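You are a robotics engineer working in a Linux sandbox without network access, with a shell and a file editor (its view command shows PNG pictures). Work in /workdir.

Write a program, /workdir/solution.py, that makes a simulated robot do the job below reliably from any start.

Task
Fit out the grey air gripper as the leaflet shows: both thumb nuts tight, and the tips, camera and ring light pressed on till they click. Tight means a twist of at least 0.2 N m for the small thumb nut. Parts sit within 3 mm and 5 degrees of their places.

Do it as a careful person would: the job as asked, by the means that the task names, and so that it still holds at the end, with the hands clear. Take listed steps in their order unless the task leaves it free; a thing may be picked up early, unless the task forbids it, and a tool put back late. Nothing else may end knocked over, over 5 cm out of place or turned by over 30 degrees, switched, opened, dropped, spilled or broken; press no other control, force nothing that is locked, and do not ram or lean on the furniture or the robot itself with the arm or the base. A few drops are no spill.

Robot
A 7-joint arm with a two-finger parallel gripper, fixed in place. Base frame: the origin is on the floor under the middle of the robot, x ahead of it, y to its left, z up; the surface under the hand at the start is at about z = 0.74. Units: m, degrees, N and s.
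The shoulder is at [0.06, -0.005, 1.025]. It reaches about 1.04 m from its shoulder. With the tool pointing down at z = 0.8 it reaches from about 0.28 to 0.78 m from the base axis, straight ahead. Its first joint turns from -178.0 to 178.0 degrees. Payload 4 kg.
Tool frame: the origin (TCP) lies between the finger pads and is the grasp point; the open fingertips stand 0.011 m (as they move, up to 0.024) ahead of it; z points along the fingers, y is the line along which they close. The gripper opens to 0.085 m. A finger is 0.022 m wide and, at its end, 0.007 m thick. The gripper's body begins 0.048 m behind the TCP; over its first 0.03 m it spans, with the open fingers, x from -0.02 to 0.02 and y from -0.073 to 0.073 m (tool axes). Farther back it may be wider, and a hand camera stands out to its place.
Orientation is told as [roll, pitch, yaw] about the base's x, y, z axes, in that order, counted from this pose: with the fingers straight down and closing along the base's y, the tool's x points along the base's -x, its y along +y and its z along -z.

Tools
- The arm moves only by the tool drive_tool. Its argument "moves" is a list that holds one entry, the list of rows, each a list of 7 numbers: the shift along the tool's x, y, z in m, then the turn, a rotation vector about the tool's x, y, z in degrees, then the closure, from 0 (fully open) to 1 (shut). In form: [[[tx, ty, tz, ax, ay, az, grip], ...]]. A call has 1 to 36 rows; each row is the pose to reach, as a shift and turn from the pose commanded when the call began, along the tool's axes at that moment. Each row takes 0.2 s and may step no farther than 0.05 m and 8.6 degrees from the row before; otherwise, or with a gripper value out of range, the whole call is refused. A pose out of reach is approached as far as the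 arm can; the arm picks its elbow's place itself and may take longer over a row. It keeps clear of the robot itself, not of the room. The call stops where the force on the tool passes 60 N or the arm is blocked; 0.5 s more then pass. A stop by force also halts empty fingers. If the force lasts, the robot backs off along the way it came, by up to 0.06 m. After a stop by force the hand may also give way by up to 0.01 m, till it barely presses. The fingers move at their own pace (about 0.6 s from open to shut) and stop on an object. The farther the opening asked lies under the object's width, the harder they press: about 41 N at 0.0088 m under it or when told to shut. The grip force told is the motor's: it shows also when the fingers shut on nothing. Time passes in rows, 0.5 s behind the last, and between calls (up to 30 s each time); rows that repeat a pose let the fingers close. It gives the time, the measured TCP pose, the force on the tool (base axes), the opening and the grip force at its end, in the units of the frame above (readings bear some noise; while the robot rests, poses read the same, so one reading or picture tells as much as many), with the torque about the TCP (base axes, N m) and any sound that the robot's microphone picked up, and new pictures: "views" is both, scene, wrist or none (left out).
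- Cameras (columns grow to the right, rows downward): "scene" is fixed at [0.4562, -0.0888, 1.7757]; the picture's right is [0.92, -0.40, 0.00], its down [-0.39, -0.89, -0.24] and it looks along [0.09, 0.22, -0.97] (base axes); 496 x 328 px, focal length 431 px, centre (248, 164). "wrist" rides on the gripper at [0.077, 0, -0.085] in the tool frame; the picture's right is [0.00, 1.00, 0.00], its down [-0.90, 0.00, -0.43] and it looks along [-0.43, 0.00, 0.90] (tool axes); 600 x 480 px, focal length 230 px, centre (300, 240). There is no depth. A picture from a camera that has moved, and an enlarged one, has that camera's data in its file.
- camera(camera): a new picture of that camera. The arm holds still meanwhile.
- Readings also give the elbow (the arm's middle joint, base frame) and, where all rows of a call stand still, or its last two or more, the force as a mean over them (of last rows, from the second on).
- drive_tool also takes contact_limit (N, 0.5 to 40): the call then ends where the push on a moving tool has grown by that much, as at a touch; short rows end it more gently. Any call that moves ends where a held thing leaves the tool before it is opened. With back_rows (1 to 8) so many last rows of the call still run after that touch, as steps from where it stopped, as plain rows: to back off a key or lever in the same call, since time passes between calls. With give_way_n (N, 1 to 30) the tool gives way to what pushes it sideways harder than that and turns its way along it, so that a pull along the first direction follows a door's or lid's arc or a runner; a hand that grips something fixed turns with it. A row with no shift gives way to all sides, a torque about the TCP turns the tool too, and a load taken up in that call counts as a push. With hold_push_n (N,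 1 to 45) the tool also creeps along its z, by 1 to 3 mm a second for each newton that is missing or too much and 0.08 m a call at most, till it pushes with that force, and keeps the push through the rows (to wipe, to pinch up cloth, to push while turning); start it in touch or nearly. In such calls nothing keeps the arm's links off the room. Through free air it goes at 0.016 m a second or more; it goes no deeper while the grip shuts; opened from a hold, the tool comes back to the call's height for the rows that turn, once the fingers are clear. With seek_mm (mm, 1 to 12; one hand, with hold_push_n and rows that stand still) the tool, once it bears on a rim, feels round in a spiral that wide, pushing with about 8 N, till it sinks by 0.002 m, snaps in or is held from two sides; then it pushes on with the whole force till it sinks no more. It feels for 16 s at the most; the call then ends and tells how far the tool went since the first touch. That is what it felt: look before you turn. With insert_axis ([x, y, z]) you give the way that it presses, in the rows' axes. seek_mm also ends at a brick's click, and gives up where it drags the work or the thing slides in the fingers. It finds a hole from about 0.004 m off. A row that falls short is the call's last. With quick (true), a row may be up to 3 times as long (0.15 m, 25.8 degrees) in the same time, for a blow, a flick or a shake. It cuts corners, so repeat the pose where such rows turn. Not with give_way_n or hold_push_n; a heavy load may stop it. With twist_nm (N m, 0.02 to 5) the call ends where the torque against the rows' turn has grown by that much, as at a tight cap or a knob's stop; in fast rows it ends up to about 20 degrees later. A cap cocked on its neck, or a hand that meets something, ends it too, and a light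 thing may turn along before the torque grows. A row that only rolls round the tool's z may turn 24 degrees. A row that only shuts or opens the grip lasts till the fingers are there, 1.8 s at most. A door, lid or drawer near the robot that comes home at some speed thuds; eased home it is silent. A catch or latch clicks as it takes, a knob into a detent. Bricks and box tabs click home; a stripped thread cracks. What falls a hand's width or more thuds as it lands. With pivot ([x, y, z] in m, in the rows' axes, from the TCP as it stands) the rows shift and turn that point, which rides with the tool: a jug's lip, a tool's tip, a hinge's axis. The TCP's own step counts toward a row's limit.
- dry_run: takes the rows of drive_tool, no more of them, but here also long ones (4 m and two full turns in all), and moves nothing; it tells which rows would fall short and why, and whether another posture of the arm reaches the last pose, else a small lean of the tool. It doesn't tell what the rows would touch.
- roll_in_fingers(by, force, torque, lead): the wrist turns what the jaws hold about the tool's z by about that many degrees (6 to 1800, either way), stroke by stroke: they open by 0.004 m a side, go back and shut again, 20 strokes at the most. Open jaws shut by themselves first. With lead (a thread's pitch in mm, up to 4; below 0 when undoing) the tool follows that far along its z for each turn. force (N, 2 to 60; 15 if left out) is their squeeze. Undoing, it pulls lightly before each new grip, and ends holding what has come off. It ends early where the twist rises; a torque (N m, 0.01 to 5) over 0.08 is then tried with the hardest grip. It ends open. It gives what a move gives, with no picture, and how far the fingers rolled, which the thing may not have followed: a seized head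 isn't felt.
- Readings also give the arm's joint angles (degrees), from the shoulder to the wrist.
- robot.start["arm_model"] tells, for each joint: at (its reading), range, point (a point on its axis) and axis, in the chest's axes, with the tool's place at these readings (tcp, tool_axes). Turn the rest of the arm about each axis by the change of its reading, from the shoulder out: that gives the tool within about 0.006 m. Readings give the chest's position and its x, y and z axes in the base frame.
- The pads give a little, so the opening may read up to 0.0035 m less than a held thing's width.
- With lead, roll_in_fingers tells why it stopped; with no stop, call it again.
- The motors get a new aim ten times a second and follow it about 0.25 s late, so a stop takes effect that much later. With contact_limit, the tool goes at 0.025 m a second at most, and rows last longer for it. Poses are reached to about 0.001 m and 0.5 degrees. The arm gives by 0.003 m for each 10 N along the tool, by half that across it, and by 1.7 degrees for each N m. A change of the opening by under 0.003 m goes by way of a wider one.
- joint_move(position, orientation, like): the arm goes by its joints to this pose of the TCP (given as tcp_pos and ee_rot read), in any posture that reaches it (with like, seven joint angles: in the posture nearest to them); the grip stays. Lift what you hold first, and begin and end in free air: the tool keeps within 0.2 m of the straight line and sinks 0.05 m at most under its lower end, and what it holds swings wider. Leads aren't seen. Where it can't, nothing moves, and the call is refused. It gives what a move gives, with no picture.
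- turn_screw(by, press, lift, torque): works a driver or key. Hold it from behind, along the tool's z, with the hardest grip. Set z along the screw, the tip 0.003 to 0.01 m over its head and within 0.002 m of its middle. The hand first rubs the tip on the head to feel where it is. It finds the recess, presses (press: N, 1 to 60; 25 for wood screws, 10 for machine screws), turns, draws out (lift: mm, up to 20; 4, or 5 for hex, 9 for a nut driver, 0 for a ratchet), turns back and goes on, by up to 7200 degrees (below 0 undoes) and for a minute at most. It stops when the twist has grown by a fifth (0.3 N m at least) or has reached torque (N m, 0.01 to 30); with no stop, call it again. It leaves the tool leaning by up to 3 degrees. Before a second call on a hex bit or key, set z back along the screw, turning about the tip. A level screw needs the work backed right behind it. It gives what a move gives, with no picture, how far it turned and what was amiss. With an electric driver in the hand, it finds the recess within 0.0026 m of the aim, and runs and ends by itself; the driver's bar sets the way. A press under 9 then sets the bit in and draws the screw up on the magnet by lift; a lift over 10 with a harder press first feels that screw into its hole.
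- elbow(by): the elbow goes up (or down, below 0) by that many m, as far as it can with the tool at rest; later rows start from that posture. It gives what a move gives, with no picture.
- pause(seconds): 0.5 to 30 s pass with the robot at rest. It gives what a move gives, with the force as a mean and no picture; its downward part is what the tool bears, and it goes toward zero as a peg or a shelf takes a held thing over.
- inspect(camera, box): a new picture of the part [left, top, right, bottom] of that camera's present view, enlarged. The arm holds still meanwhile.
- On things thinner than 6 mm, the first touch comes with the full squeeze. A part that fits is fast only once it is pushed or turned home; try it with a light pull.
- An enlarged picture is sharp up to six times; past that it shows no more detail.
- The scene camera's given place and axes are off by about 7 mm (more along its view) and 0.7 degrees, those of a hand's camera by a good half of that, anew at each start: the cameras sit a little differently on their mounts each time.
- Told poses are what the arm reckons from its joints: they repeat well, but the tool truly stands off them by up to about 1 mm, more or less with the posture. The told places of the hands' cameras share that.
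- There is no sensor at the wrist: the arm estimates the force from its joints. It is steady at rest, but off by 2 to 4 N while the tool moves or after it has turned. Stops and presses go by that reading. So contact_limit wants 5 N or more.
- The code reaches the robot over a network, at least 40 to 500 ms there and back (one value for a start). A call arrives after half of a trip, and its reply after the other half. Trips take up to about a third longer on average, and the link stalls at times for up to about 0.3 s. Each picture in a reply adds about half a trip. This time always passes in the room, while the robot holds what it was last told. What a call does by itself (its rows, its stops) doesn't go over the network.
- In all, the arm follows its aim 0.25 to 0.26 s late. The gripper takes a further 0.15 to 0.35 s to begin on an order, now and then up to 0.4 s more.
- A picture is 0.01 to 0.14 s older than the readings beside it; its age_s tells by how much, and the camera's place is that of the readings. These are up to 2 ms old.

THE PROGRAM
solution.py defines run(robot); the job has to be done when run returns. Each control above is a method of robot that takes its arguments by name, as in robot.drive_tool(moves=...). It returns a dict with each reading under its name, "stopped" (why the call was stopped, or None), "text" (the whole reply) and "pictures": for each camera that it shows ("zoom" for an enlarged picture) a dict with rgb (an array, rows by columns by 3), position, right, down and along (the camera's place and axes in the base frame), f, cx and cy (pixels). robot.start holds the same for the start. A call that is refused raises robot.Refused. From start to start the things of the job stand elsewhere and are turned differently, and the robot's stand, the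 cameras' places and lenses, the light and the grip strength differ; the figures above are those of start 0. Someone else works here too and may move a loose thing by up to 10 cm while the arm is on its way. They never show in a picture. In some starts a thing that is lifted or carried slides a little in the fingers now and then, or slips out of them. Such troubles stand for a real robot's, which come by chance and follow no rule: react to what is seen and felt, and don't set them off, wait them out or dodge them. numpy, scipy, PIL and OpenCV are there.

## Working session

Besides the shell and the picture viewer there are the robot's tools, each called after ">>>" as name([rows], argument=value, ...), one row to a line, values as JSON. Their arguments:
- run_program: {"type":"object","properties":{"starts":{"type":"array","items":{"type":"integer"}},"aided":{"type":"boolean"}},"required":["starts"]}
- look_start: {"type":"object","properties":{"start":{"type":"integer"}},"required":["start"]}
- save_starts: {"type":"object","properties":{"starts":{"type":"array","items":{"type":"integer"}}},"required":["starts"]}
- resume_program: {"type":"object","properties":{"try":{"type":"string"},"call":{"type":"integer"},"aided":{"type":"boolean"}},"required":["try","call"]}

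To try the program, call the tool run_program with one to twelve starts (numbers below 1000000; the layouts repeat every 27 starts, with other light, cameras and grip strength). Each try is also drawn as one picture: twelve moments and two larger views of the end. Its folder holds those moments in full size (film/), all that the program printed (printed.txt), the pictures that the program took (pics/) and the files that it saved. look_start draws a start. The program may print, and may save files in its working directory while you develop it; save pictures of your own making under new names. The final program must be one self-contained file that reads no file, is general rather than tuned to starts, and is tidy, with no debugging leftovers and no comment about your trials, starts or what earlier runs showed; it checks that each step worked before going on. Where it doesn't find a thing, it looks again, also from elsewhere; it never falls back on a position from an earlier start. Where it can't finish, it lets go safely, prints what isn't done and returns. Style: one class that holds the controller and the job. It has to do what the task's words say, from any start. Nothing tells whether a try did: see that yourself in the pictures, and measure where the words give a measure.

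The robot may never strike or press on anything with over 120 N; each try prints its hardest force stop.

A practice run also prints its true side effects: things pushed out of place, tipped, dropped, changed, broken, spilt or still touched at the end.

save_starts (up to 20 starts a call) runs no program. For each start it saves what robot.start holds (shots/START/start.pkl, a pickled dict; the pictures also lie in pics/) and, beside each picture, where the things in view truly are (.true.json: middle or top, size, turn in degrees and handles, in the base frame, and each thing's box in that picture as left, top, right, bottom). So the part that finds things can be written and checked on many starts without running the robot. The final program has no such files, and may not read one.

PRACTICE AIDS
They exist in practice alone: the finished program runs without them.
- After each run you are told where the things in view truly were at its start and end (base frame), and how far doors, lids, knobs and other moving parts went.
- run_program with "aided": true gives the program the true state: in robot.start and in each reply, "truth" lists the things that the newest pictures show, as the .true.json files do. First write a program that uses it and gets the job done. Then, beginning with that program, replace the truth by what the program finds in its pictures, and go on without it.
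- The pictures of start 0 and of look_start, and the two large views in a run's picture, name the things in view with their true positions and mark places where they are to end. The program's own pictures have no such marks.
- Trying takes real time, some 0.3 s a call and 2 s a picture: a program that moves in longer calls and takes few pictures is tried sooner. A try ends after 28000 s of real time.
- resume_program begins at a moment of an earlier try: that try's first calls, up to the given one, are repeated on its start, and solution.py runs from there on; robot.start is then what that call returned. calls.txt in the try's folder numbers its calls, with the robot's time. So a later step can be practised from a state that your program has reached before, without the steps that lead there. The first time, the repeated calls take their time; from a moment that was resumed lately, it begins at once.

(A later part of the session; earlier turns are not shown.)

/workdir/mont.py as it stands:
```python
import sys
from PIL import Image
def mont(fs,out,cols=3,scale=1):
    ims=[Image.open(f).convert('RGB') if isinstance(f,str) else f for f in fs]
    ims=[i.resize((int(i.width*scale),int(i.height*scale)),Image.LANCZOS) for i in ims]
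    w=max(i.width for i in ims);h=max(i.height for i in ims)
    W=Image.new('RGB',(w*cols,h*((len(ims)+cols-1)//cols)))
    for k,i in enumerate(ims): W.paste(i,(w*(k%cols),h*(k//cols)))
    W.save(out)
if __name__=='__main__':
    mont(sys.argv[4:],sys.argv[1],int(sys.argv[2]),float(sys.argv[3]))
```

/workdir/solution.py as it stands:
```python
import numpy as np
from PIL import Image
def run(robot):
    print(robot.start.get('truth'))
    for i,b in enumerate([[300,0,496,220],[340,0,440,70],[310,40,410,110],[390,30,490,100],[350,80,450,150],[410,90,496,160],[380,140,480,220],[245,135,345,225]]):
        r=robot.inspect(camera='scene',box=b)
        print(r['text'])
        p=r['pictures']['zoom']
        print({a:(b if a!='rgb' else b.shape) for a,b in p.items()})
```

View /workdir/m.png

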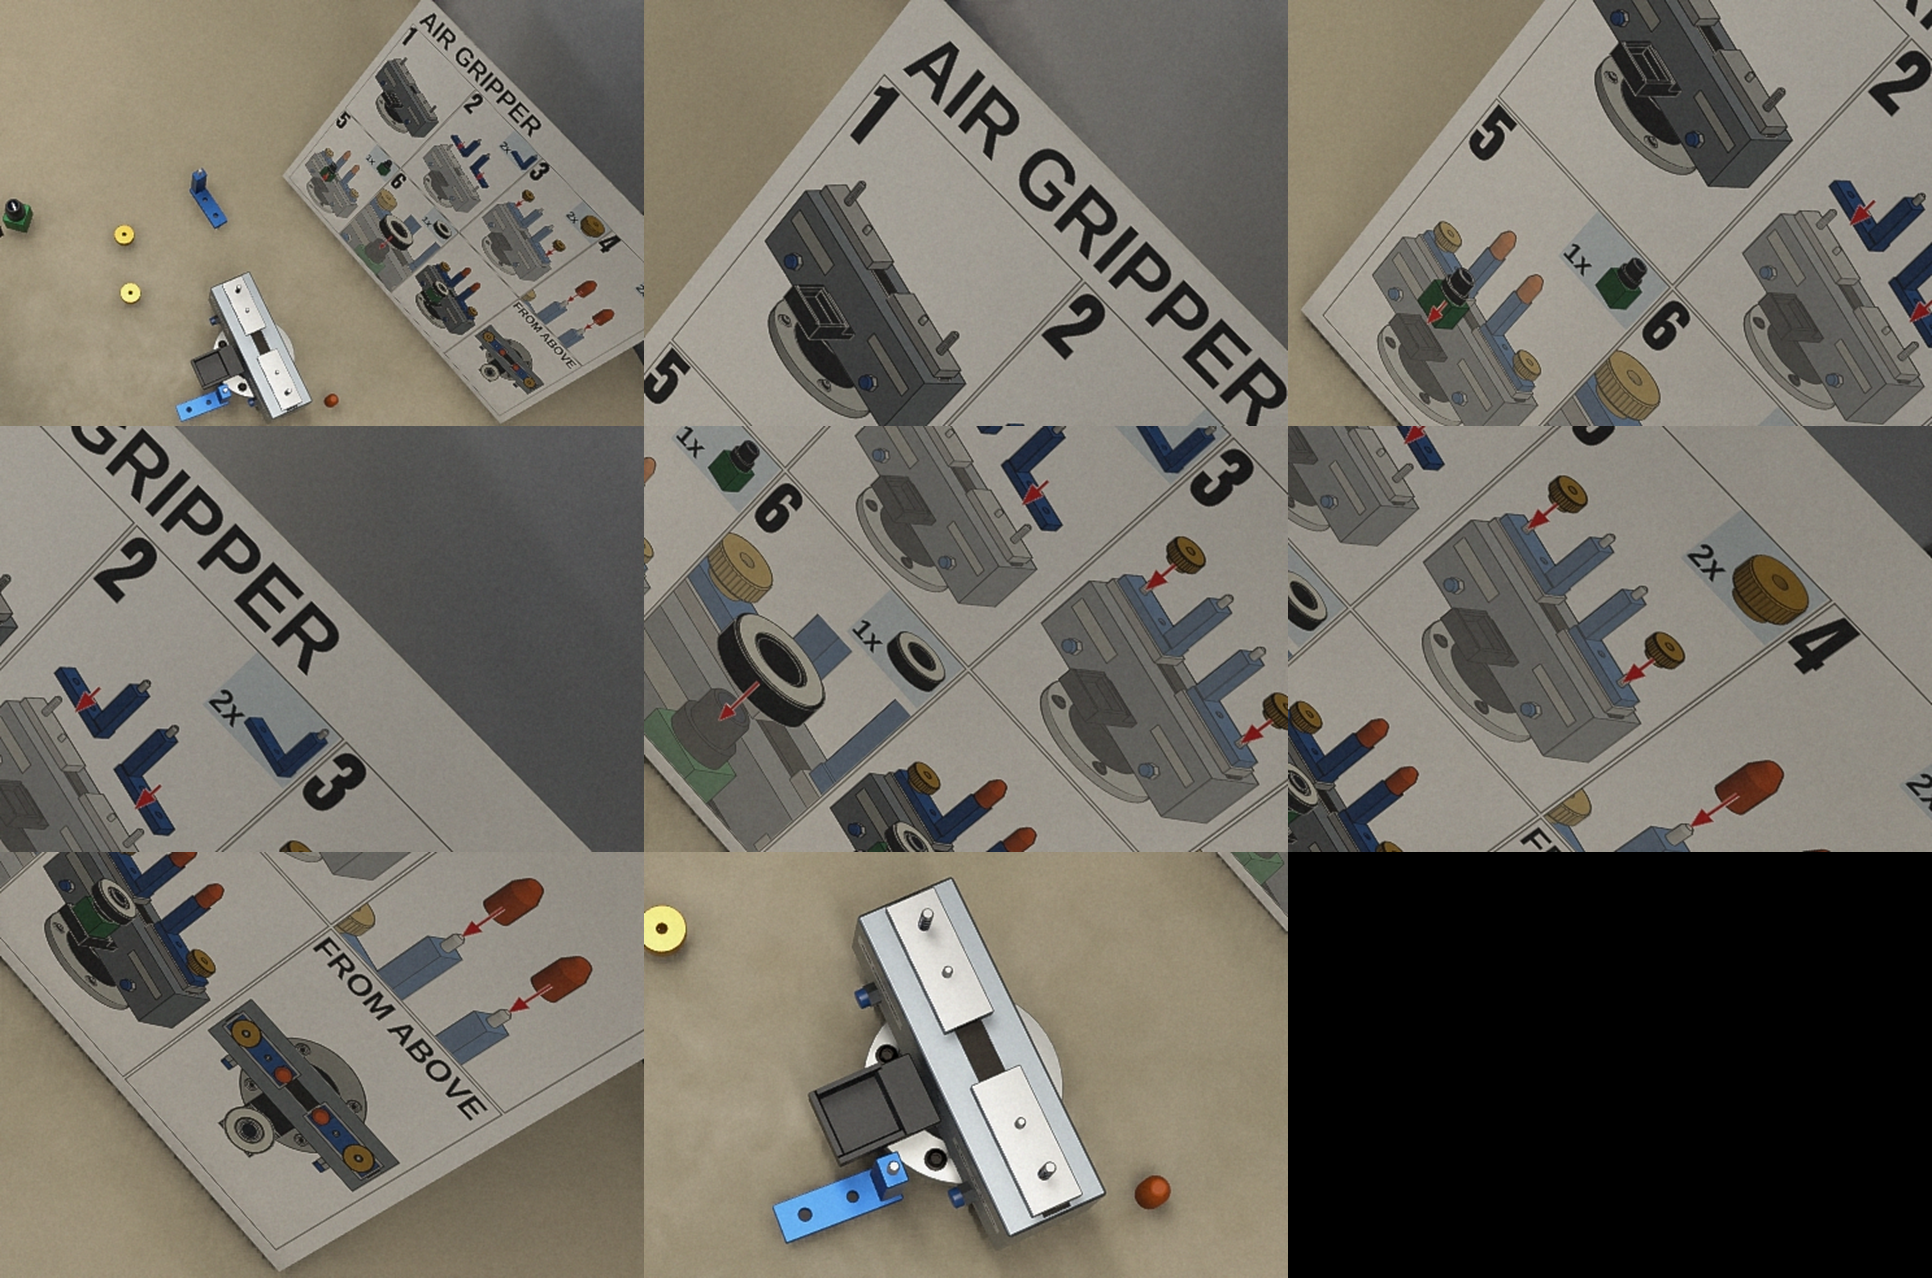

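View /workdir/runs/002_start0/film.png

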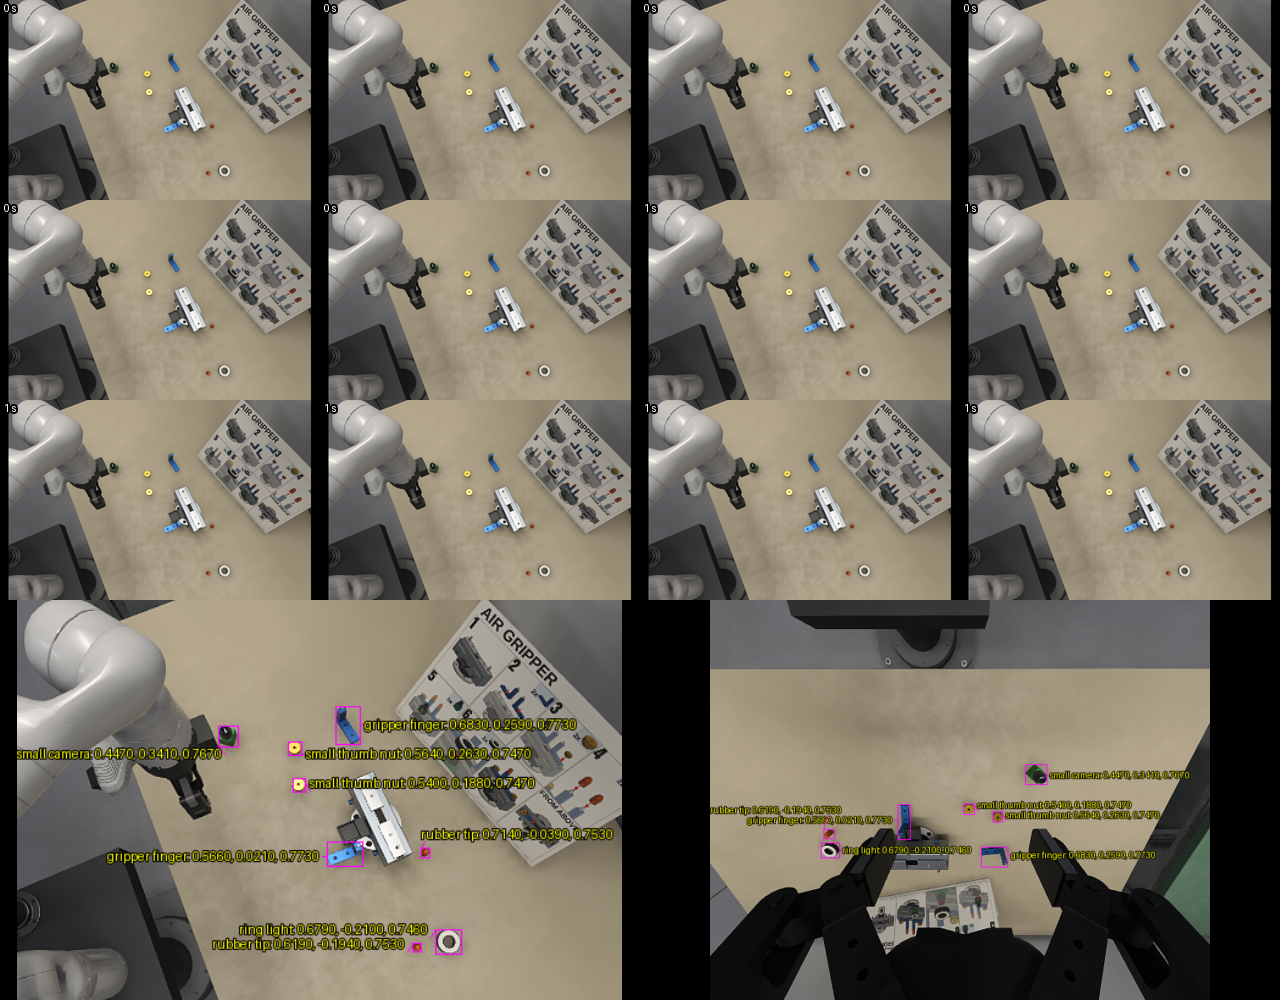

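```bash
cd /workdir; python3 -c "
import pickle,json,numpy as np
for i in range(20):
    d=pickle.load(open(f'shots/{i}/start.pkl','rb'))
    s=d['pictures']['scene'];w=d['pictures']['wrist']
    print(i,d['tcp_pos'],d['ee_rot'],d['joint angles'],d['chest position'],s['position'],s['f'],w['f'],w['cx'],np.round(w['position']-d['tcp_pos'],4))
    T={}
    for c in ('scene','wrist'):
        for t in json.load(open(f'shots/{i}/pics/000_{c}.true.json'))['things']:
            T[tuple(t['centre'])]=t
    print('    ',' '.join(f\"{t['name'].split()[-1]}{t['centre']}/{t['yaw']:.0f}/{t['tilt']}\" for t in sorted(T.values(),key=lambda t:t['name'])))
    S=set((t['name'],tuple(t['size'])) for t in T.values())
    if i==0: S0=S
    if S-S0: print(S-S0)
" | sed 's/0\././g; s/, /,/g'
```

```text
0 [.3839,.1682,1.0951] [.0,.0,.0] [-3.6,9.9,-37.0,88.7,6.0,83.4,146.3] [.0001,.0001,1.0248] [ .4562 -.0888  1.7757] 431.3 229.9 30.0 [-.0773  .0016  .084 ]
     finger[.683,.259,.773]/-82/0 finger[.566,.021,.773]/177/0 light[.679,-.21,.746]/17/0 tip[.714,-.039,.753]/-61/0 tip[.619,-.194,.753]/126/0 camera[.447,.341,.767]/51/0 nut[.564,.263,.747]/-162/0 nut[.54,.188,.747]/-49/0
1 [.3446,.3047,1.0485] [.0,.0,.0] [47.6,15.2,1.2,88.1,-.3,76.6,133.6] [.0002,.0003,1.0249] [ .2286 -.1996  2.1112] 45.6 229.9 30.0 [-.0786  .0003  .0837]
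     finger[.431,.318,.773]/-54/0 finger[.429,.071,.773]/169/0 light[.62,-.006,.746]/12/0 tip[.492,.131,.753]/46/0 tip[.457,-.073,.753]/42/0 camera[.581,.471,.767]/-59/0 nut[.768,.326,.747]/119/0 nut[.519,.207,.747]/151/0
2 [.3804,.2582,1.1258] [.0,.0,.0] [36.6,13.4,-2.7,76.4,.6,9.2,14.7] [.0001,-.0002,1.0249] [.3679 .138  1.7722] 389.0 229.9 30.0 [-.0762 -.0011  .0838]
     finger[.69,.369,.773]/-33/0 finger[.595,-.076,.773]/-153/0 light[.585,-.154,.746]/-174/0 tip[.529,.235,.753]/132/0 tip[.546,.076,.753]/-88/0 camera[.394,.166,.767]/-142/0 nut[.729,-.033,.747]/59/0 nut[.501,.122,.747]/85/0
3 [.3798,.2593,1.1215] [.0,.0,.1] [36.8,13.4,-2.7,77.1,.6,89.4,14.6] [-.0,-.0001,1.0247] [ .2542 -.269   2.0301] 45.6 229.9 30.0 [-.078  -.001   .0841]
     finger[.568,.287,.773]/-144/0 finger[.499,-.153,.773]/-76/0 light[.405,-.11,.746]/78/0 tip[.382,.002,.753]/30/0 tip[.673,-.168,.753]/152/0 camera[.498,.198,.767]/-115/0 nut[.714,.067,.747]/-29/0 nut[.534,-.017,.747]/110/0
4 [.4683,.0634,1.0719] [.0,.0,.0] [-29.8,22.8,-57.0,83.9,19.1,83.5,152.7] [-.0001,-.0,1.0248] [.1188 .3819 2.0645] 45.6 229.9 30.0 [-.0761 -.002   .0832]
     finger[.53,.374,.773]/120/0 finger[.501,.148,.773]/161/0 light[.67,.027,.746]/122/0 tip[.747,.415,.753]/81/0 tip[.443,.066,.753]/53/0 camera[.527,.039,.767]/-155/0 nut[.703,.195,.747]/-110/0 nut[.597,-.199,.747]/10/0
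5 [.3222,.328,1.0988] [.1,.0,-.1] [58.0,14.5,9.4,79.9,-2.4,85.7,131.2] [.0,-.0,1.0248] [ .5237 -.8078  1.4278] 399.3 229.9 30.0 [-.0762 -.0015  .0841]
     finger[.79,.312,.773]/-4/0 finger[.643,-.355,.773]/-38/0 light[.769,-.171,.746]/-105/0 tip[.596,.289,.753]/89/0 tip[.653,-.119,.753]/30/0 camera[.631,-.038,.767]/67/0 nut[.548,.061,.747]/-173/0 nut[.557,-.061,.747]/152/0
6 [.295,.3516,1.1023] [.1,.1,.0] [53.6,15.1,-3.3,78.4,.8,86.5,123.2] [.0,.0001,1.0248] [ .3808 -.1037  1.7716] 356.7 229.9 30.0 [-.0779  .0011  .0842]
     finger[.48,.201,.773]/118/0 finger[.731,-.151,.773]/-71/0 light[.578,-.246,.746]/20/0 tip[.737,.31,.753]/93/0 tip[.553,.052,.753]/-179/0 camera[.652,.153,.767]/-131/0 nut[.675,.4,.747]/-97/0 nut[.549,-.053,.747]/165/0
7 [.4186,.1913,1.1209] [.0,-.1,.0] [.2,16.2,-38.5,77.3,1.0,89.8,142.3] [.0001,.0,1.0248] [ .3706 -.0772  1.717 ] 365.5 229.9 30.0 [-.0773 -.002   .0836]
     finger[.746,.137,.773]/-147/0 finger[.815,-.181,.773]/-69/0 light[.671,-.12,.746]/-54/0 tip[.445,-.048,.753]/-22/0 tip[.549,-.017,.753]/-33/0 camera[.574,.229,.767]/-101/0 nut[.558,-.073,.747]/-39/0 nut[.574,.139,.747]/-6/0
8 [.4587,.0186,1.0956] [.0,.2,-.1] [-45.8,35.9,-89.2,82.1,36.1,96.0,141.1] [-.0,.0002,1.0248] [.3323 .189  1.7107] 343.5 229.9 30.0 [-.0757  .0018  .0843]
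     finger[.534,.185,.773]/-44/0 finger[.765,.216,.773]/-54/0 light[.567,.102,.746]/-134/0 tip[.457,.28,.753]/42/0 tip[.667,-.005,.753]/81/0 camera[.543,.294,.767]/172/0 nut[.663,.108,.747]/56/0 nut[.639,.273,.747]/-155/0
9 [.4144,-.199,1.1176] [.1,-.1,.0] [-9.3,12.9,26.8,79.6,-5.9,88.8,-144.4] [.0002,-.0,1.0247] [.252  .1615 1.7053] 406.1 229.9 30.0 [-.0782  .0007  .0841]
     finger[.612,.321,.773]/11/0 finger[.597,-.223,.773]/-61/0 light[.476,-.292,.746]/-16/0 tip[.63,.276,.753]/40/0 tip[.539,-.011,.753]/-171/0 camera[.58,.125,.767]/-168/0 nut[.515,.036,.747]/45/0 nut[.513,.154,.747]/-27/0
10 [.4808,-.2537,1.0325] [.0,.0,.1] [-1.3,27.7,34.6,76.5,-15.5,8.5,-135.6] [.0001,.0,1.0249] [.2955 .0205 1.7031] 414.5 229.9 30.0 [-.0785 -.0005  .0836]
     finger[.593,.041,.773]/-11/0 finger[.674,-.024,.773]/105/0 light[.469,-.09,.746]/-46/0 tip[.655,.224,.753]/-74/0 tip[.776,-.209,.753]/-103/0 camera[.535,.187,.767]/-62/0 nut[.75,.294,.747]/-66/0 nut[.629,.148,.747]/31/0
11 [.4562,.0568,1.0919] [.0,.0,.0] [-4.4,36.7,-89.9,82.8,36.9,95.7,134.8] [-.0,-.0001,1.0248] [ .1119 -.2974  2.0483] 45.6 229.9 30.0 [-.0785 -.0001  .0836]
     finger[.665,-.254,.773]/-67/0 finger[.54,-.336,.773]/-48/0 light[.364,-.181,.746]/79/0 tip[.542,-.115,.753]/-123/0 tip[.481,-.29,.753]/127/0 camera[.663,-.094,.767]/51/0 nut[.561,.061,.747]/-178/0 nut[.567,-.483,.747]/141/0
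12 [.3239,.3435,1.1083] [.0,.0,.0] [53.2,16.4,1.4,75.5,-.4,88.1,128.1] [.0002,-.0002,1.0249] [ .4583 -.2595  1.7753] 45.6 229.9 30.0 [-.0779  .0004  .084 ]
     finger[.506,.064,.773]/77/0 finger[.671,-.272,.773]/-50/0 light[.656,-.157,.746]/-154/0 tip[.551,.142,.753]/66/0 tip[.742,-.307,.753]/-69/0 camera[.51,.246,.767]/23/0 nut[.64,.115,.747]/160/0 nut[.745,.074,.747]/-47/0
13 [.4337,.153,1.1227] [.0,-.1,.1] [-5.8,15.8,-38.6,77.5,9.8,9.0,148.4] [-.0,-.0,1.0248] [ .4085 -.0254  1.7901] 45.6 229.9 30.0 [-.0754 -.0001  .0836]
     finger[.748,.217,.773]/-25/0 finger[.448,.08,.773]/112/0 light[.72,-.117,.746]/152/0 tip[.658,-.08,.753]/124/0 tip[.583,-.142,.753]/-65/0 camera[.59,.141,.767]/-64/0 nut[.62,.338,.747]/-132/0 nut[.664,-.3,.747]/104/0
14 [.4652,-.043,1.0509] [.0,.0,-.1] [-138.3,-42.2,-83.5,88.0,-42.1,95.9,-128.4] [.0001,.0002,1.0248] [.3547 .3277 1.7409] 341.7 229.9 30.0 [-.0751 -.0005  .0838]
     finger[.464,.252,.773]/123/0 finger[.545,.188,.773]/159/1 light[.448,-.109,.746]/161/0 tip[.523,.249,.753]/114/0 tip[.62,.035,.753]/-95/0 camera[.636,.402,.767]/-75/0 nut[.538,.128,.747]/-18/0 nut[.696,.034,.747]/-28/0
15 [.3572,-.2901,1.0542] [.0,.0,.0] [-43.0,14.8,2.0,87.6,-.5,77.6,-135.0] [.0002,-.0001,1.0249] [.0453 .4822 1.4026] 45.6 229.9 30.0 [-.0754  .0002  .0839]
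     finger[.68,-.23,.773]/111/0 finger[.42,-.325,.773]/138/0 light[.515,-.24,.746]/-8/0 tip[.446,.035,.753]/-129/0 tip[.717,-.156,.753]/146/0 camera[.779,.137,.767]/-154/0 nut[.736,.215,.747]/-166/0 nut[.505,-.057,.747]/125/0
16 [.4266,-.1714,1.1012] [.0,.0,.0] [-3.0,13.0,29.1,82.8,-6.3,85.8,-148.1] [-.0001,-.0001,1.0247] [.4236 .1055 1.755 ] 361.8 229.9 30.0 [-.0756 -.0003  .0842]
     finger[.498,.071,.773]/99/0 finger[.708,-.006,.773]/-67/0 light[.411,-.111,.746]/-178/0 tip[.648,.236,.753]/-5/0 tip[.579,-.074,.753]/-140/0 camera[.631,.295,.767]/-114/0 nut[.615,.398,.747]/-136/0 nut[.588,-.194,.747]/-47/0
17 [.3756,.023,1.131] [-.1,.0,.0] [107.8,-24.7,72.6,92.2,23.7,95.2,145.4] [-.0001,.0001,1.0247] [ .2126 -.2193  1.8476] 407.7 229.9 30.0 [-.0757  .0018  .0838]
     finger[.437,-.294,.773]/-167/0 finger[.284,-.797,.773]/-123/0 light[.342,-.408,.746]/-23/0 tip[.582,-.383,.753]/161/0 tip[.2,-.612,.753]/37/0 camera[.693,-.355,.767]/-135/0 nut[.482,-.351,.747]/-132/0 nut[.421,-.555,.747]/31/0
18 [.4011,-.2251,1.0909] [.0,.0,.0] [-1.3,13.8,3.8,83.9,-7.1,84.2,-138.9] [-.0002,.0,1.0248] [.3483 .0365 1.7299] 375.3 229.9 30.0 [-.0751 -.0005  .0837]
     finger[.535,-.009,.773]/124/0 finger[.459,-.303,.773]/-59/0 light[.417,-.172,.746]/-167/0 tip[.607,.007,.753]/-81/0 tip[.613,-.383,.753]/86/0 camera[.721,.127,.767]/18/0 nut[.653,.114,.747]/73/0 nut[.638,-.327,.747]/-39/0
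19 [.4429,-.125,1.0564] [.0,-.1,.0] [12.7,14.8,4.5,9.6,-9.8,78.2,-151.1] [.0002,.0001,1.0246] [ .405  -.0185  1.6821] 393.5 229.9 30.0 [-.0757 -.0001  .0836]
     finger[.637,.314,.773]/125/0 finger[.559,.095,.773]/19/0 light[.533,-.086,.746]/99/0 tip[.412,.237,.753]/138/0 tip[.62,-.008,.753]/-75/0 camera[.641,.229,.767]/157/0 nut[.56,.246,.747]/-180/0 nut[.644,-.05,.747]/161/0
```

```bash
cd /workdir; python3 mont.py m.png 4 0.8 shots/{1,4,5,8,9,11,14,15,17,18,19,7}/pics/000_wrist.png
python3 -c "
import pickle,json,numpy as np
from scipy.spatial.transform import Rotation as Ro
for i in range(20):
    d=pickle.load(open(f'shots/{i}/start.pkl','rb'))
    w=d['pictures']['wrist']
    R=np.array(d['arm_model']['tool_axes']).T
    print(i,np.round(R.T@(w['position']-d['tcp_pos'])*1000,1),np.round(R.T@w['right'],4),np.round(R.T@w['along'],4))
"
```

```text
0 [ 77.3   1.6 -84. ] [1.2e-03 1.0e+00 2.0e-04] [-4.299e-01  3.000e-04  9.029e-01]
1 [ 78.6   0.3 -83.7] [-5.0e-04  1.0e+00  1.5e-03] [-0.4308 -0.0016  0.9024]
2 [ 76.2  -1.1 -83.8] [-2.e-04  1.e+00  2.e-03] [-0.4302 -0.0018  0.9027]
3 [ 78.   -0.9 -84.1] [1.e-03 1.e+00 7.e-04] [-4.312e-01 -3.000e-04  9.022e-01]
4 [ 76.1  -2.  -83.2] [1.e-03 1.e+00 4.e-04] [-4.312e-01  1.000e-04  9.023e-01]
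5 [ 76.3  -1.5 -84. ] [ 4.e-04  1.e+00 -3.e-04] [-4.305e-01  5.000e-04  9.025e-01]
6 [ 78.    1.2 -84.1] [ 1.6e-03  1.0e+00 -1.0e-04] [-4.314e-01  7.000e-04  9.022e-01]
7 [ 77.2  -2.1 -83.7] [-0.e+00  1.e+00 -7.e-04] [-4.310e-01  7.000e-04  9.023e-01]
8 [ 76.    1.7 -84.1] [ 4.e-04  1.e+00 -7.e-04] [-4.311e-01  7.000e-04  9.023e-01]
9 [ 78.1   0.8 -84.2] [-6.e-04  1.e+00 -2.e-04] [-4.302e-01 -2.000e-04  9.027e-01]
10 [ 78.5  -0.5 -83.6] [8.0e-04 1.0e+00 3.3e-03] [-0.4315 -0.0027  0.9021]
11 [ 78.5  -0.2 -83.6] [-4.e-04  1.e+00 -7.e-04] [-4.303e-01  4.000e-04  9.027e-01]
12 [ 77.9   0.4 -84. ] [ 9.0e-04  1.0e+00 -1.4e-03] [-0.4303  0.0016  0.9026]
13 [ 75.3   0.  -83.7] [-5.0e-04  1.0e+00 -1.5e-03] [-0.4293  0.0012  0.9032]
14 [ 75.1  -0.6 -83.8] [8.0e-04 1.0e+00 1.4e-03] [-4.307e-01 -9.000e-04  9.025e-01]
15 [ 75.4   0.2 -83.9] [-9.e-04  1.e+00  1.e-04] [-4.302e-01 -5.000e-04  9.027e-01]
16 [ 75.5  -0.3 -84.2] [-0.  1.  0.] [-0.4298 -0.      0.9029]
17 [ 75.6   1.6 -83.9] [0.     1.     0.0011] [-0.4305 -0.001   0.9026]
18 [ 75.1  -0.5 -83.7] [ 1.e-04  1.e+00 -6.e-04] [-4.313e-01  6.000e-04  9.022e-01]
19 [ 75.6  -0.2 -83.7] [ 1.2e-03  1.0e+00 -2.0e-04] [-4.295e-01  7.000e-04  9.031e-01]
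```

View /workdir/m.png

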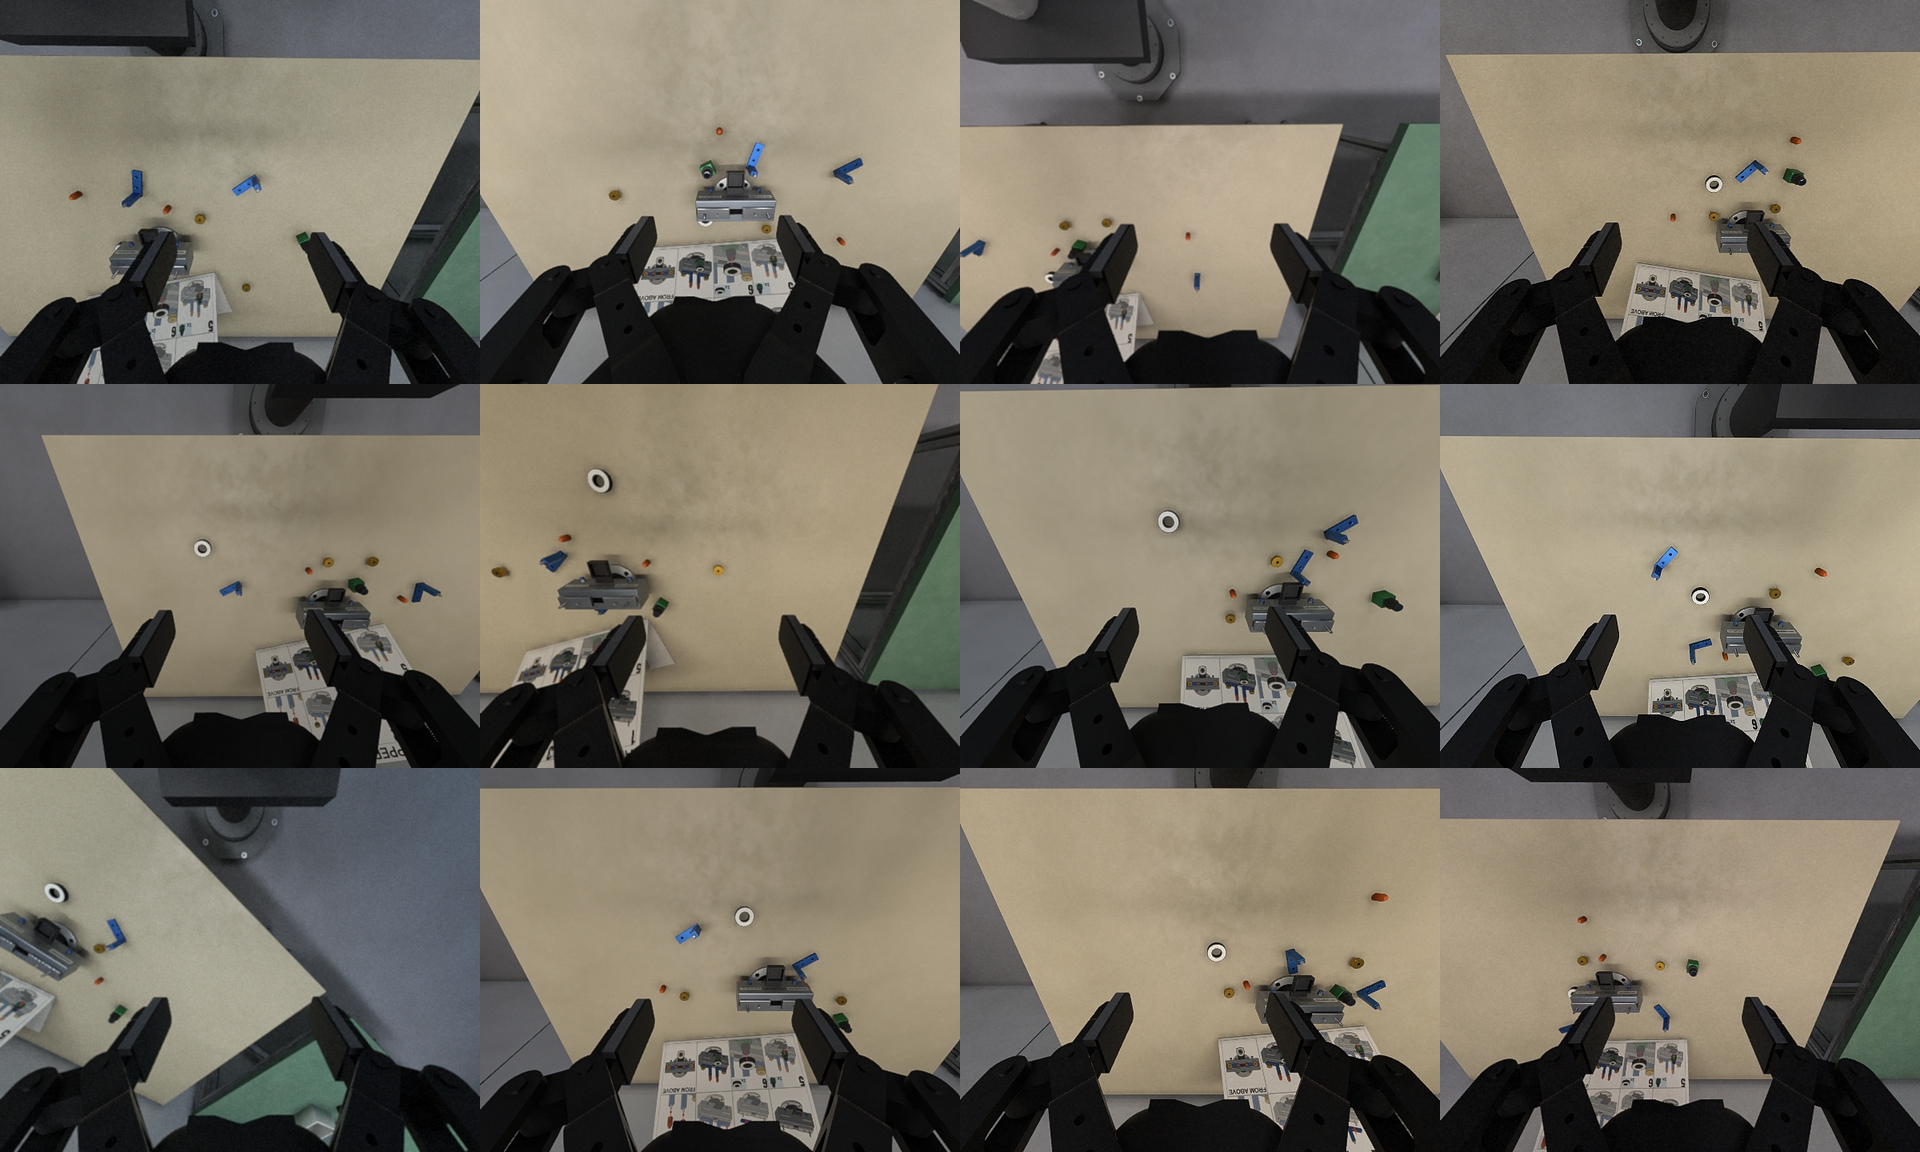

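```bash
cd /workdir; mkdir -p dev; cat > dev/base.py <<'E'
import numpy as np, pickle, json
from scipy.spatial.transform import Rotation as Rot
DOWN = np.diag([-1.0, 1.0, -1.0])
def rotz(a): return Rot.from_euler('z', a, degrees=True).as_matrix()
def ori(r,p,y): return Rot.from_euler('xyz',[r,p,y],degrees=True).as_matrix()@DOWN
class B:
    def __init__(s, robot):
        s.r=robot; s.grip=0.0; s.log=[]; s.n=0; s.take(robot.start,'start')
    def take(s,rep,name):
        if 'tcp_pos' in rep:
            s.rep=rep; s.p=np.array(rep['tcp_pos']); s.R=ori(*rep['ee_rot'])
        s.log.append((name,rep))
        return rep
    def call(s,name,**k):
        s.n+=1
        return s.take(getattr(s.r,name)(**k),name)
    def show(s,tag=''):
        r=s.rep
        extra=[l for l in r['text'].split('\n') if not l.startswith(('time','tcp_pos','ee_rot','force:','ft_t','grip_w','gripper_f','joint ang','elbow','chest'))]
        print(s.n,tag,'t',r['time'],r['tcp_pos'],r['ee_rot'],'F',r['force'],'T',r['ft_torque'],'w',r['grip_width'],r['gripper_force'],r['stopped'],extra)
    def move(s,p,R=None,grip=None,step=0.03,turn=8.0,hold=1,**k):
        R=s.R if R is None else R
        if grip is not None: s.grip=grip
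        while True:
            d=s.R.T@(np.array(p)-s.p); a=Rot.from_matrix(s.R.T@R).as_rotvec(degrees=True)
            n=int(max(1,np.ceil(np.linalg.norm(d)/step),np.ceil(np.linalg.norm(a)/turn)))
            rows=[[*map(float,d*i/n),*map(float,a*i/n),s.grip] for i in range(1,n+1)]
            rows+=[rows[-1]]*hold
            rep=s.call('drive_tool',moves=[rows[:36]],**k)
            if n<=36 or rep['stopped']: return rep
    def still(s,n=2,grip=None,**k):
        if grip is not None: s.grip=grip
        return s.call('drive_tool',moves=[[[0,0,0,0,0,0,s.grip]]*n],**k)
    def look(s,c='wrist'):
        return s.call('camera',camera=c)['pictures'][c]
    def zoom(s,P,mag,c='wrist'):
        if c=='wrist':
            q=s.R.T@(np.array(P)-s.p)-[0.077,0,-0.085]
            q=np.array([[0,1,0],[-.9026,0,-.4305],[-.4305,0,.9026]])@q
            u,v=300+230*q[0]/q[2],240+230*q[1]/q[2]; W,H=600,480
        else:
            w=s.log[0][1]['pictures'].get('scene') or s.scene
            q=np.array([w['right'],w['down'],w['along']])@(np.array(P)-w['position'])
            u,v=w['cx']+w['f']*q[0]/q[2],w['cy']+w['f']*q[1]/q[2]; W,H=496,328
        a,b=W/mag/2,H/mag/2
        u=np.clip(u,a,W-a);v=np.clip(v,b,H-b)
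        return s.call('inspect',camera=c,box=[int(round(x)) for x in(u-a,v-b,u+a,v+b)])['pictures']['zoom']
    def save(s):
        pickle.dump(s.log,open('log.pkl','wb'))
E
cat > dev/e1.py <<'E'
def run(robot):
    b=B(robot)
    C=np.array([0.655,0.055,0.82])
    b.move([0.6,0.05,1.05],ori(0,0,0),hold=3); b.show(); print(b.call('camera',camera='wrist')['text'])
    for yaw,dx,z in [(0,0.04,0.93),(0,-0.02,0.9),(60,0.03,0.92),(120,0.03,0.92),(0,0.07,0.92),(-60,0.03,0.92),(-120,0.03,0.92)]:
        R=ori(0,0,yaw)
        p=C+rotz(yaw)@[dx,0,0]; p[2]=z
        b.move(p,R,hold=3); b.show(str(p)); print(b.rep['joint angles'])
        b.look(); b.zoom(C,2.2)
        for d in ([0,0.05,0],[0,-0.05,0],[-0.05,0,-0.03]):
            b.zoom(C+d,6)
    b.save()
E
cat dev/base.py dev/e1.py > solution.py
```

```text
(no output)
```

>>> run_program(starts=[0], aided=true)

```text
start 0: the program ran to its end; ended at 22 s after 44 calls; force stops 0; side effects: none; picture: runs/003_start0/film.png
truly, at the start (base frame, m): gripper finger middle [0.683, 0.259, 0.773], turned -82.0 degrees; gripper finger middle [0.566, 0.021, 0.773], turned 177.0 degrees; small thumb nut middle [0.564, 0.263, 0.747], turned -162.0 degrees; rubber tip middle [0.714, -0.039, 0.753], turned -61.0 degrees; small thumb nut middle [0.54, 0.188, 0.747], turned -49.0 degrees; rubber tip middle [0.619, -0.194, 0.753], turned 126.0 degrees; small camera middle [0.447, 0.341, 0.767], turned 51.0 degrees; ring light middle [0.679, -0.21, 0.746], turned 17.0 degrees
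truly, at the end (base frame, m): gripper finger middle [0.683, 0.259, 0.773], turned -82.0 degrees; gripper finger middle [0.566, 0.021, 0.773], turned 177.0 degrees; small thumb nut middle [0.564, 0.263, 0.747], turned -162.0 degrees; rubber tip middle [0.714, -0.039, 0.753], turned -61.0 degrees; small thumb nut middle [0.54, 0.188, 0.747], turned -49.0 degrees; rubber tip middle [0.619, -0.194, 0.753], turned 126.0 degrees; small camera middle [0.447, 0.341, 0.767], turned 51.0 degrees; ring light middle [0.679, -0.21, 0.746], turned 17.0 degrees; leaflet middle [0.936, 0.077, 0.873], turned -76.0 degrees
1  t 3.0 [0.6003, 0.0498, 1.0501] [0.0, 0.0, 0.0] F [1.0, 0.4, 1.1] T [-0.02, 0.23, 0.17] w 0.0852 0.1 None ['mean force: [1.0, 0.34, 1.0]', "joints allow a turn about the tool's z of: [360.0, -20.0]"]
taken
3 [0.695 0.055 0.93 ] t 5.4 [0.6947, 0.0553, 0.9302] [0.0, 0.0, 0.0] F [0.4, -1.4, 1.0] T [0.27, 0.21, 0.11] w 0.0852 0.1 None ['mean force: [0.34, -0.88, 0.77]', "joints allow a turn about the tool's z of: [360.0, -10.0]"]
[-4.5, 53.5, -26.8, 47.5, 21.4, 82.6, 164.9]
9 [0.635 0.055 0.9  ] t 7.7 [0.6351, 0.0549, 0.9] [0.0, 0.0, 0.0] F [0.7, -1.5, 0.9] T [0.36, 0.1, 0.07] w 0.0852 0.0 None ['mean force: [0.75, -1.22, 0.88]', "joints allow a turn about the tool's z of: [360.0, -30.0]"]
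[-8.3, 46.4, -27.9, 68.9, 21.2, 69.5, 160.6]
15 [0.67       0.08098076 0.92      ] t 10.7 [0.6584, 0.0718, 0.9125] [0.3, -0.1, 39.9] F [0.7, -0.8, -0.3] T [0.13, 0.14, -0.23] w 0.0852 0.0 None ['out of reach, approached as far as the arm can: row 6 (row 6: joint 7 at its end (1 is at the shoulder); short by 0.004 m and 5.0 degrees)', "joints allow a turn about the tool's z of: [360.0, 0.0]"]
[-17.7, 78.2, -104.5, 59.9, 86.4, 108.2, 175.5]
21 [0.64       0.08098076 0.92      ] t 12.0 [0.6574, 0.0725, 0.9131] [0.2, -0.1, 39.9] F [0.3, 0.4, 0.0] T [-0.09, 0.17, -0.37] w 0.0852 0.1 None ['out of reach, approached as far as the arm can: row 1 (row 1: joint 7 at its end (1 is at the shoulder); short by 0.002 m and 7.0 degrees)', "joints allow a turn about the tool's z of: [350.0, 0.0]"]
[-16.3, 81.7, -112.4, 60.2, 93.7, 113.4, 175.1]
27 [0.725 0.055 0.92 ] t 14.7 [0.7255, 0.0546, 0.92] [-0.4, 0.1, 0.2] F [0.5, -1.8, 2.8] T [0.31, 0.07, 0.13] w 0.0852 0.0 None ['mean force: [0.74, -1.63, 2.07]', "joints allow a turn about the tool's z of: [330.0, -20.0]"]
[-9.5, 75.3, -96.8, 35.0, 87.2, 106.1, 153.4]
33 [0.67       0.02901924 0.92      ] t 18.0 [0.6697, 0.0287, 0.9195] [0.1, -0.2, -60.0] F [0.1, -1.3, 2.2] T [0.23, -0.31, 0.5] w 0.0852 0.1 None ['mean force: [0.04, -0.92, 2.29]', "joints allow a turn about the tool's z of: [270.0, -90.0]"]
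[-21.7, 71.2, -90.5, 57.2, 74.5, 100.3, 83.1]
39 [0.64       0.02901924 0.92      ] t 21.2 [0.6401, 0.0291, 0.9204] [-0.1, 0.1, -120.0] F [1.8, -1.3, 2.2] T [0.36, -0.1, 0.76] w 0.0852 0.1 None ['mean force: [1.53, -1.34, 2.68]', "joints allow a turn about the tool's z of: [260.0, -160.0]"]
[-25.4, 67.4, -86.0, 65.3, 67.7, 95.7, 19.7]
```

```bash
cd /workdir; d=$(ls -d runs/* | tail -1); echo $d; ls $d; cat $d/printed.txt
```

```text
runs/003_start0
calls.txt
film
film.png
log.pkl
pics
printed.txt
solution.py
1  t 3.0 [0.6003, 0.0498, 1.0501] [0.0, 0.0, 0.0] F [1.0, 0.4, 1.1] T [-0.02, 0.23, 0.17] w 0.0852 0.1 None ['mean force: [1.0, 0.34, 1.0]', "joints allow a turn about the tool's z of: [360.0, -20.0]"]
taken
3 [0.695 0.055 0.93 ] t 5.4 [0.6947, 0.0553, 0.9302] [0.0, 0.0, 0.0] F [0.4, -1.4, 1.0] T [0.27, 0.21, 0.11] w 0.0852 0.1 None ['mean force: [0.34, -0.88, 0.77]', "joints allow a turn about the tool's z of: [360.0, -10.0]"]
[-4.5, 53.5, -26.8, 47.5, 21.4, 82.6, 164.9]
9 [0.635 0.055 0.9  ] t 7.7 [0.6351, 0.0549, 0.9] [0.0, 0.0, 0.0] F [0.7, -1.5, 0.9] T [0.36, 0.1, 0.07] w 0.0852 0.0 None ['mean force: [0.75, -1.22, 0.88]', "joints allow a turn about the tool's z of: [360.0, -30.0]"]
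[-8.3, 46.4, -27.9, 68.9, 21.2, 69.5, 160.6]
15 [0.67       0.08098076 0.92      ] t 10.7 [0.6584, 0.0718, 0.9125] [0.3, -0.1, 39.9] F [0.7, -0.8, -0.3] T [0.13, 0.14, -0.23] w 0.0852 0.0 None ['out of reach, approached as far as the arm can: row 6 (row 6: joint 7 at its end (1 is at the shoulder); short by 0.004 m and 5.0 degrees)', "joints allow a turn about the tool's z of: [360.0, 0.0]"]
[-17.7, 78.2, -104.5, 59.9, 86.4, 108.2, 175.5]
21 [0.64       0.08098076 0.92      ] t 12.0 [0.6574, 0.0725, 0.9131] [0.2, -0.1, 39.9] F [0.3, 0.4, 0.0] T [-0.09, 0.17, -0.37] w 0.0852 0.1 None ['out of reach, approached as far as the arm can: row 1 (row 1: joint 7 at its end (1 is at the shoulder); short by 0.002 m and 7.0 degrees)', "joints allow a turn about the tool's z of: [350.0, 0.0]"]
[-16.3, 81.7, -112.4, 60.2, 93.7, 113.4, 175.1]
27 [0.725 0.055 0.92 ] t 14.7 [0.7255, 0.0546, 0.92] [-0.4, 0.1, 0.2] F [0.5, -1.8, 2.8] T [0.31, 0.07, 0.13] w 0.0852 0.0 None ['mean force: [0.74, -1.63, 2.07]', "joints allow a turn about the tool's z of: [330.0, -20.0]"]
[-9.5, 75.3, -96.8, 35.0, 87.2, 106.1, 153.4]
33 [0.67       0.02901924 0.92      ] t 18.0 [0.6697, 0.0287, 0.9195] [0.1, -0.2, -60.0] F [0.1, -1.3, 2.2] T [0.23, -0.31, 0.5] w 0.0852 0.1 None ['mean force: [0.04, -0.92, 2.29]', "joints allow a turn about the tool's z of: [270.0, -90.0]"]
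[-21.7, 71.2, -90.5, 57.2, 74.5, 100.3, 83.1]
39 [0.64       0.02901924 0.92      ] t 21.2 [0.6401, 0.0291, 0.9204] [-0.1, 0.1, -120.0] F [1.8, -1.3, 2.2] T [0.36, -0.1, 0.76] w 0.0852 0.1 None ['mean force: [1.53, -1.34, 2.68]', "joints allow a turn about the tool's z of: [260.0, -160.0]"]
[-25.4, 67.4, -86.0, 65.3, 67.7, 95.7, 19.7]
```

```bash
cd /workdir; ls runs/003_start0/pics | head -8; python3 mont.py m.png 3 1 runs/003_start0/pics/0{03,04,06,08,09,11,28,33,35}_*.png
```

```text
000_scene.json
000_scene.png
000_wrist.json
000_wrist.png
002_wrist.json
002_wrist.png
005_wrist.json
005_wrist.pngTraceback (most recent call last):
  File "/workdir/mont.py", line 11, in <module>
    mont(sys.argv[4:],sys.argv[1],int(sys.argv[2]),float(sys.argv[3]))
    ~~~~^^^^^^^^^^^^^^^^^^^^^^^^^^^^^^^^^^^^^^^^^^^^^^^^^^^^^^^^^^^^^^
  File "/workdir/mont.py", line 4, in mont
    ims=[Image.open(f).convert('RGB') if isinstance(f,str) else f for f in fs]
         ~~~~~~~~~~^^^
    fp = builtins.open(filename, "rb")
FileNotFoundError: [Errno 2] No such file or directory: 'runs/003_start0/pics/003_*.png'
```

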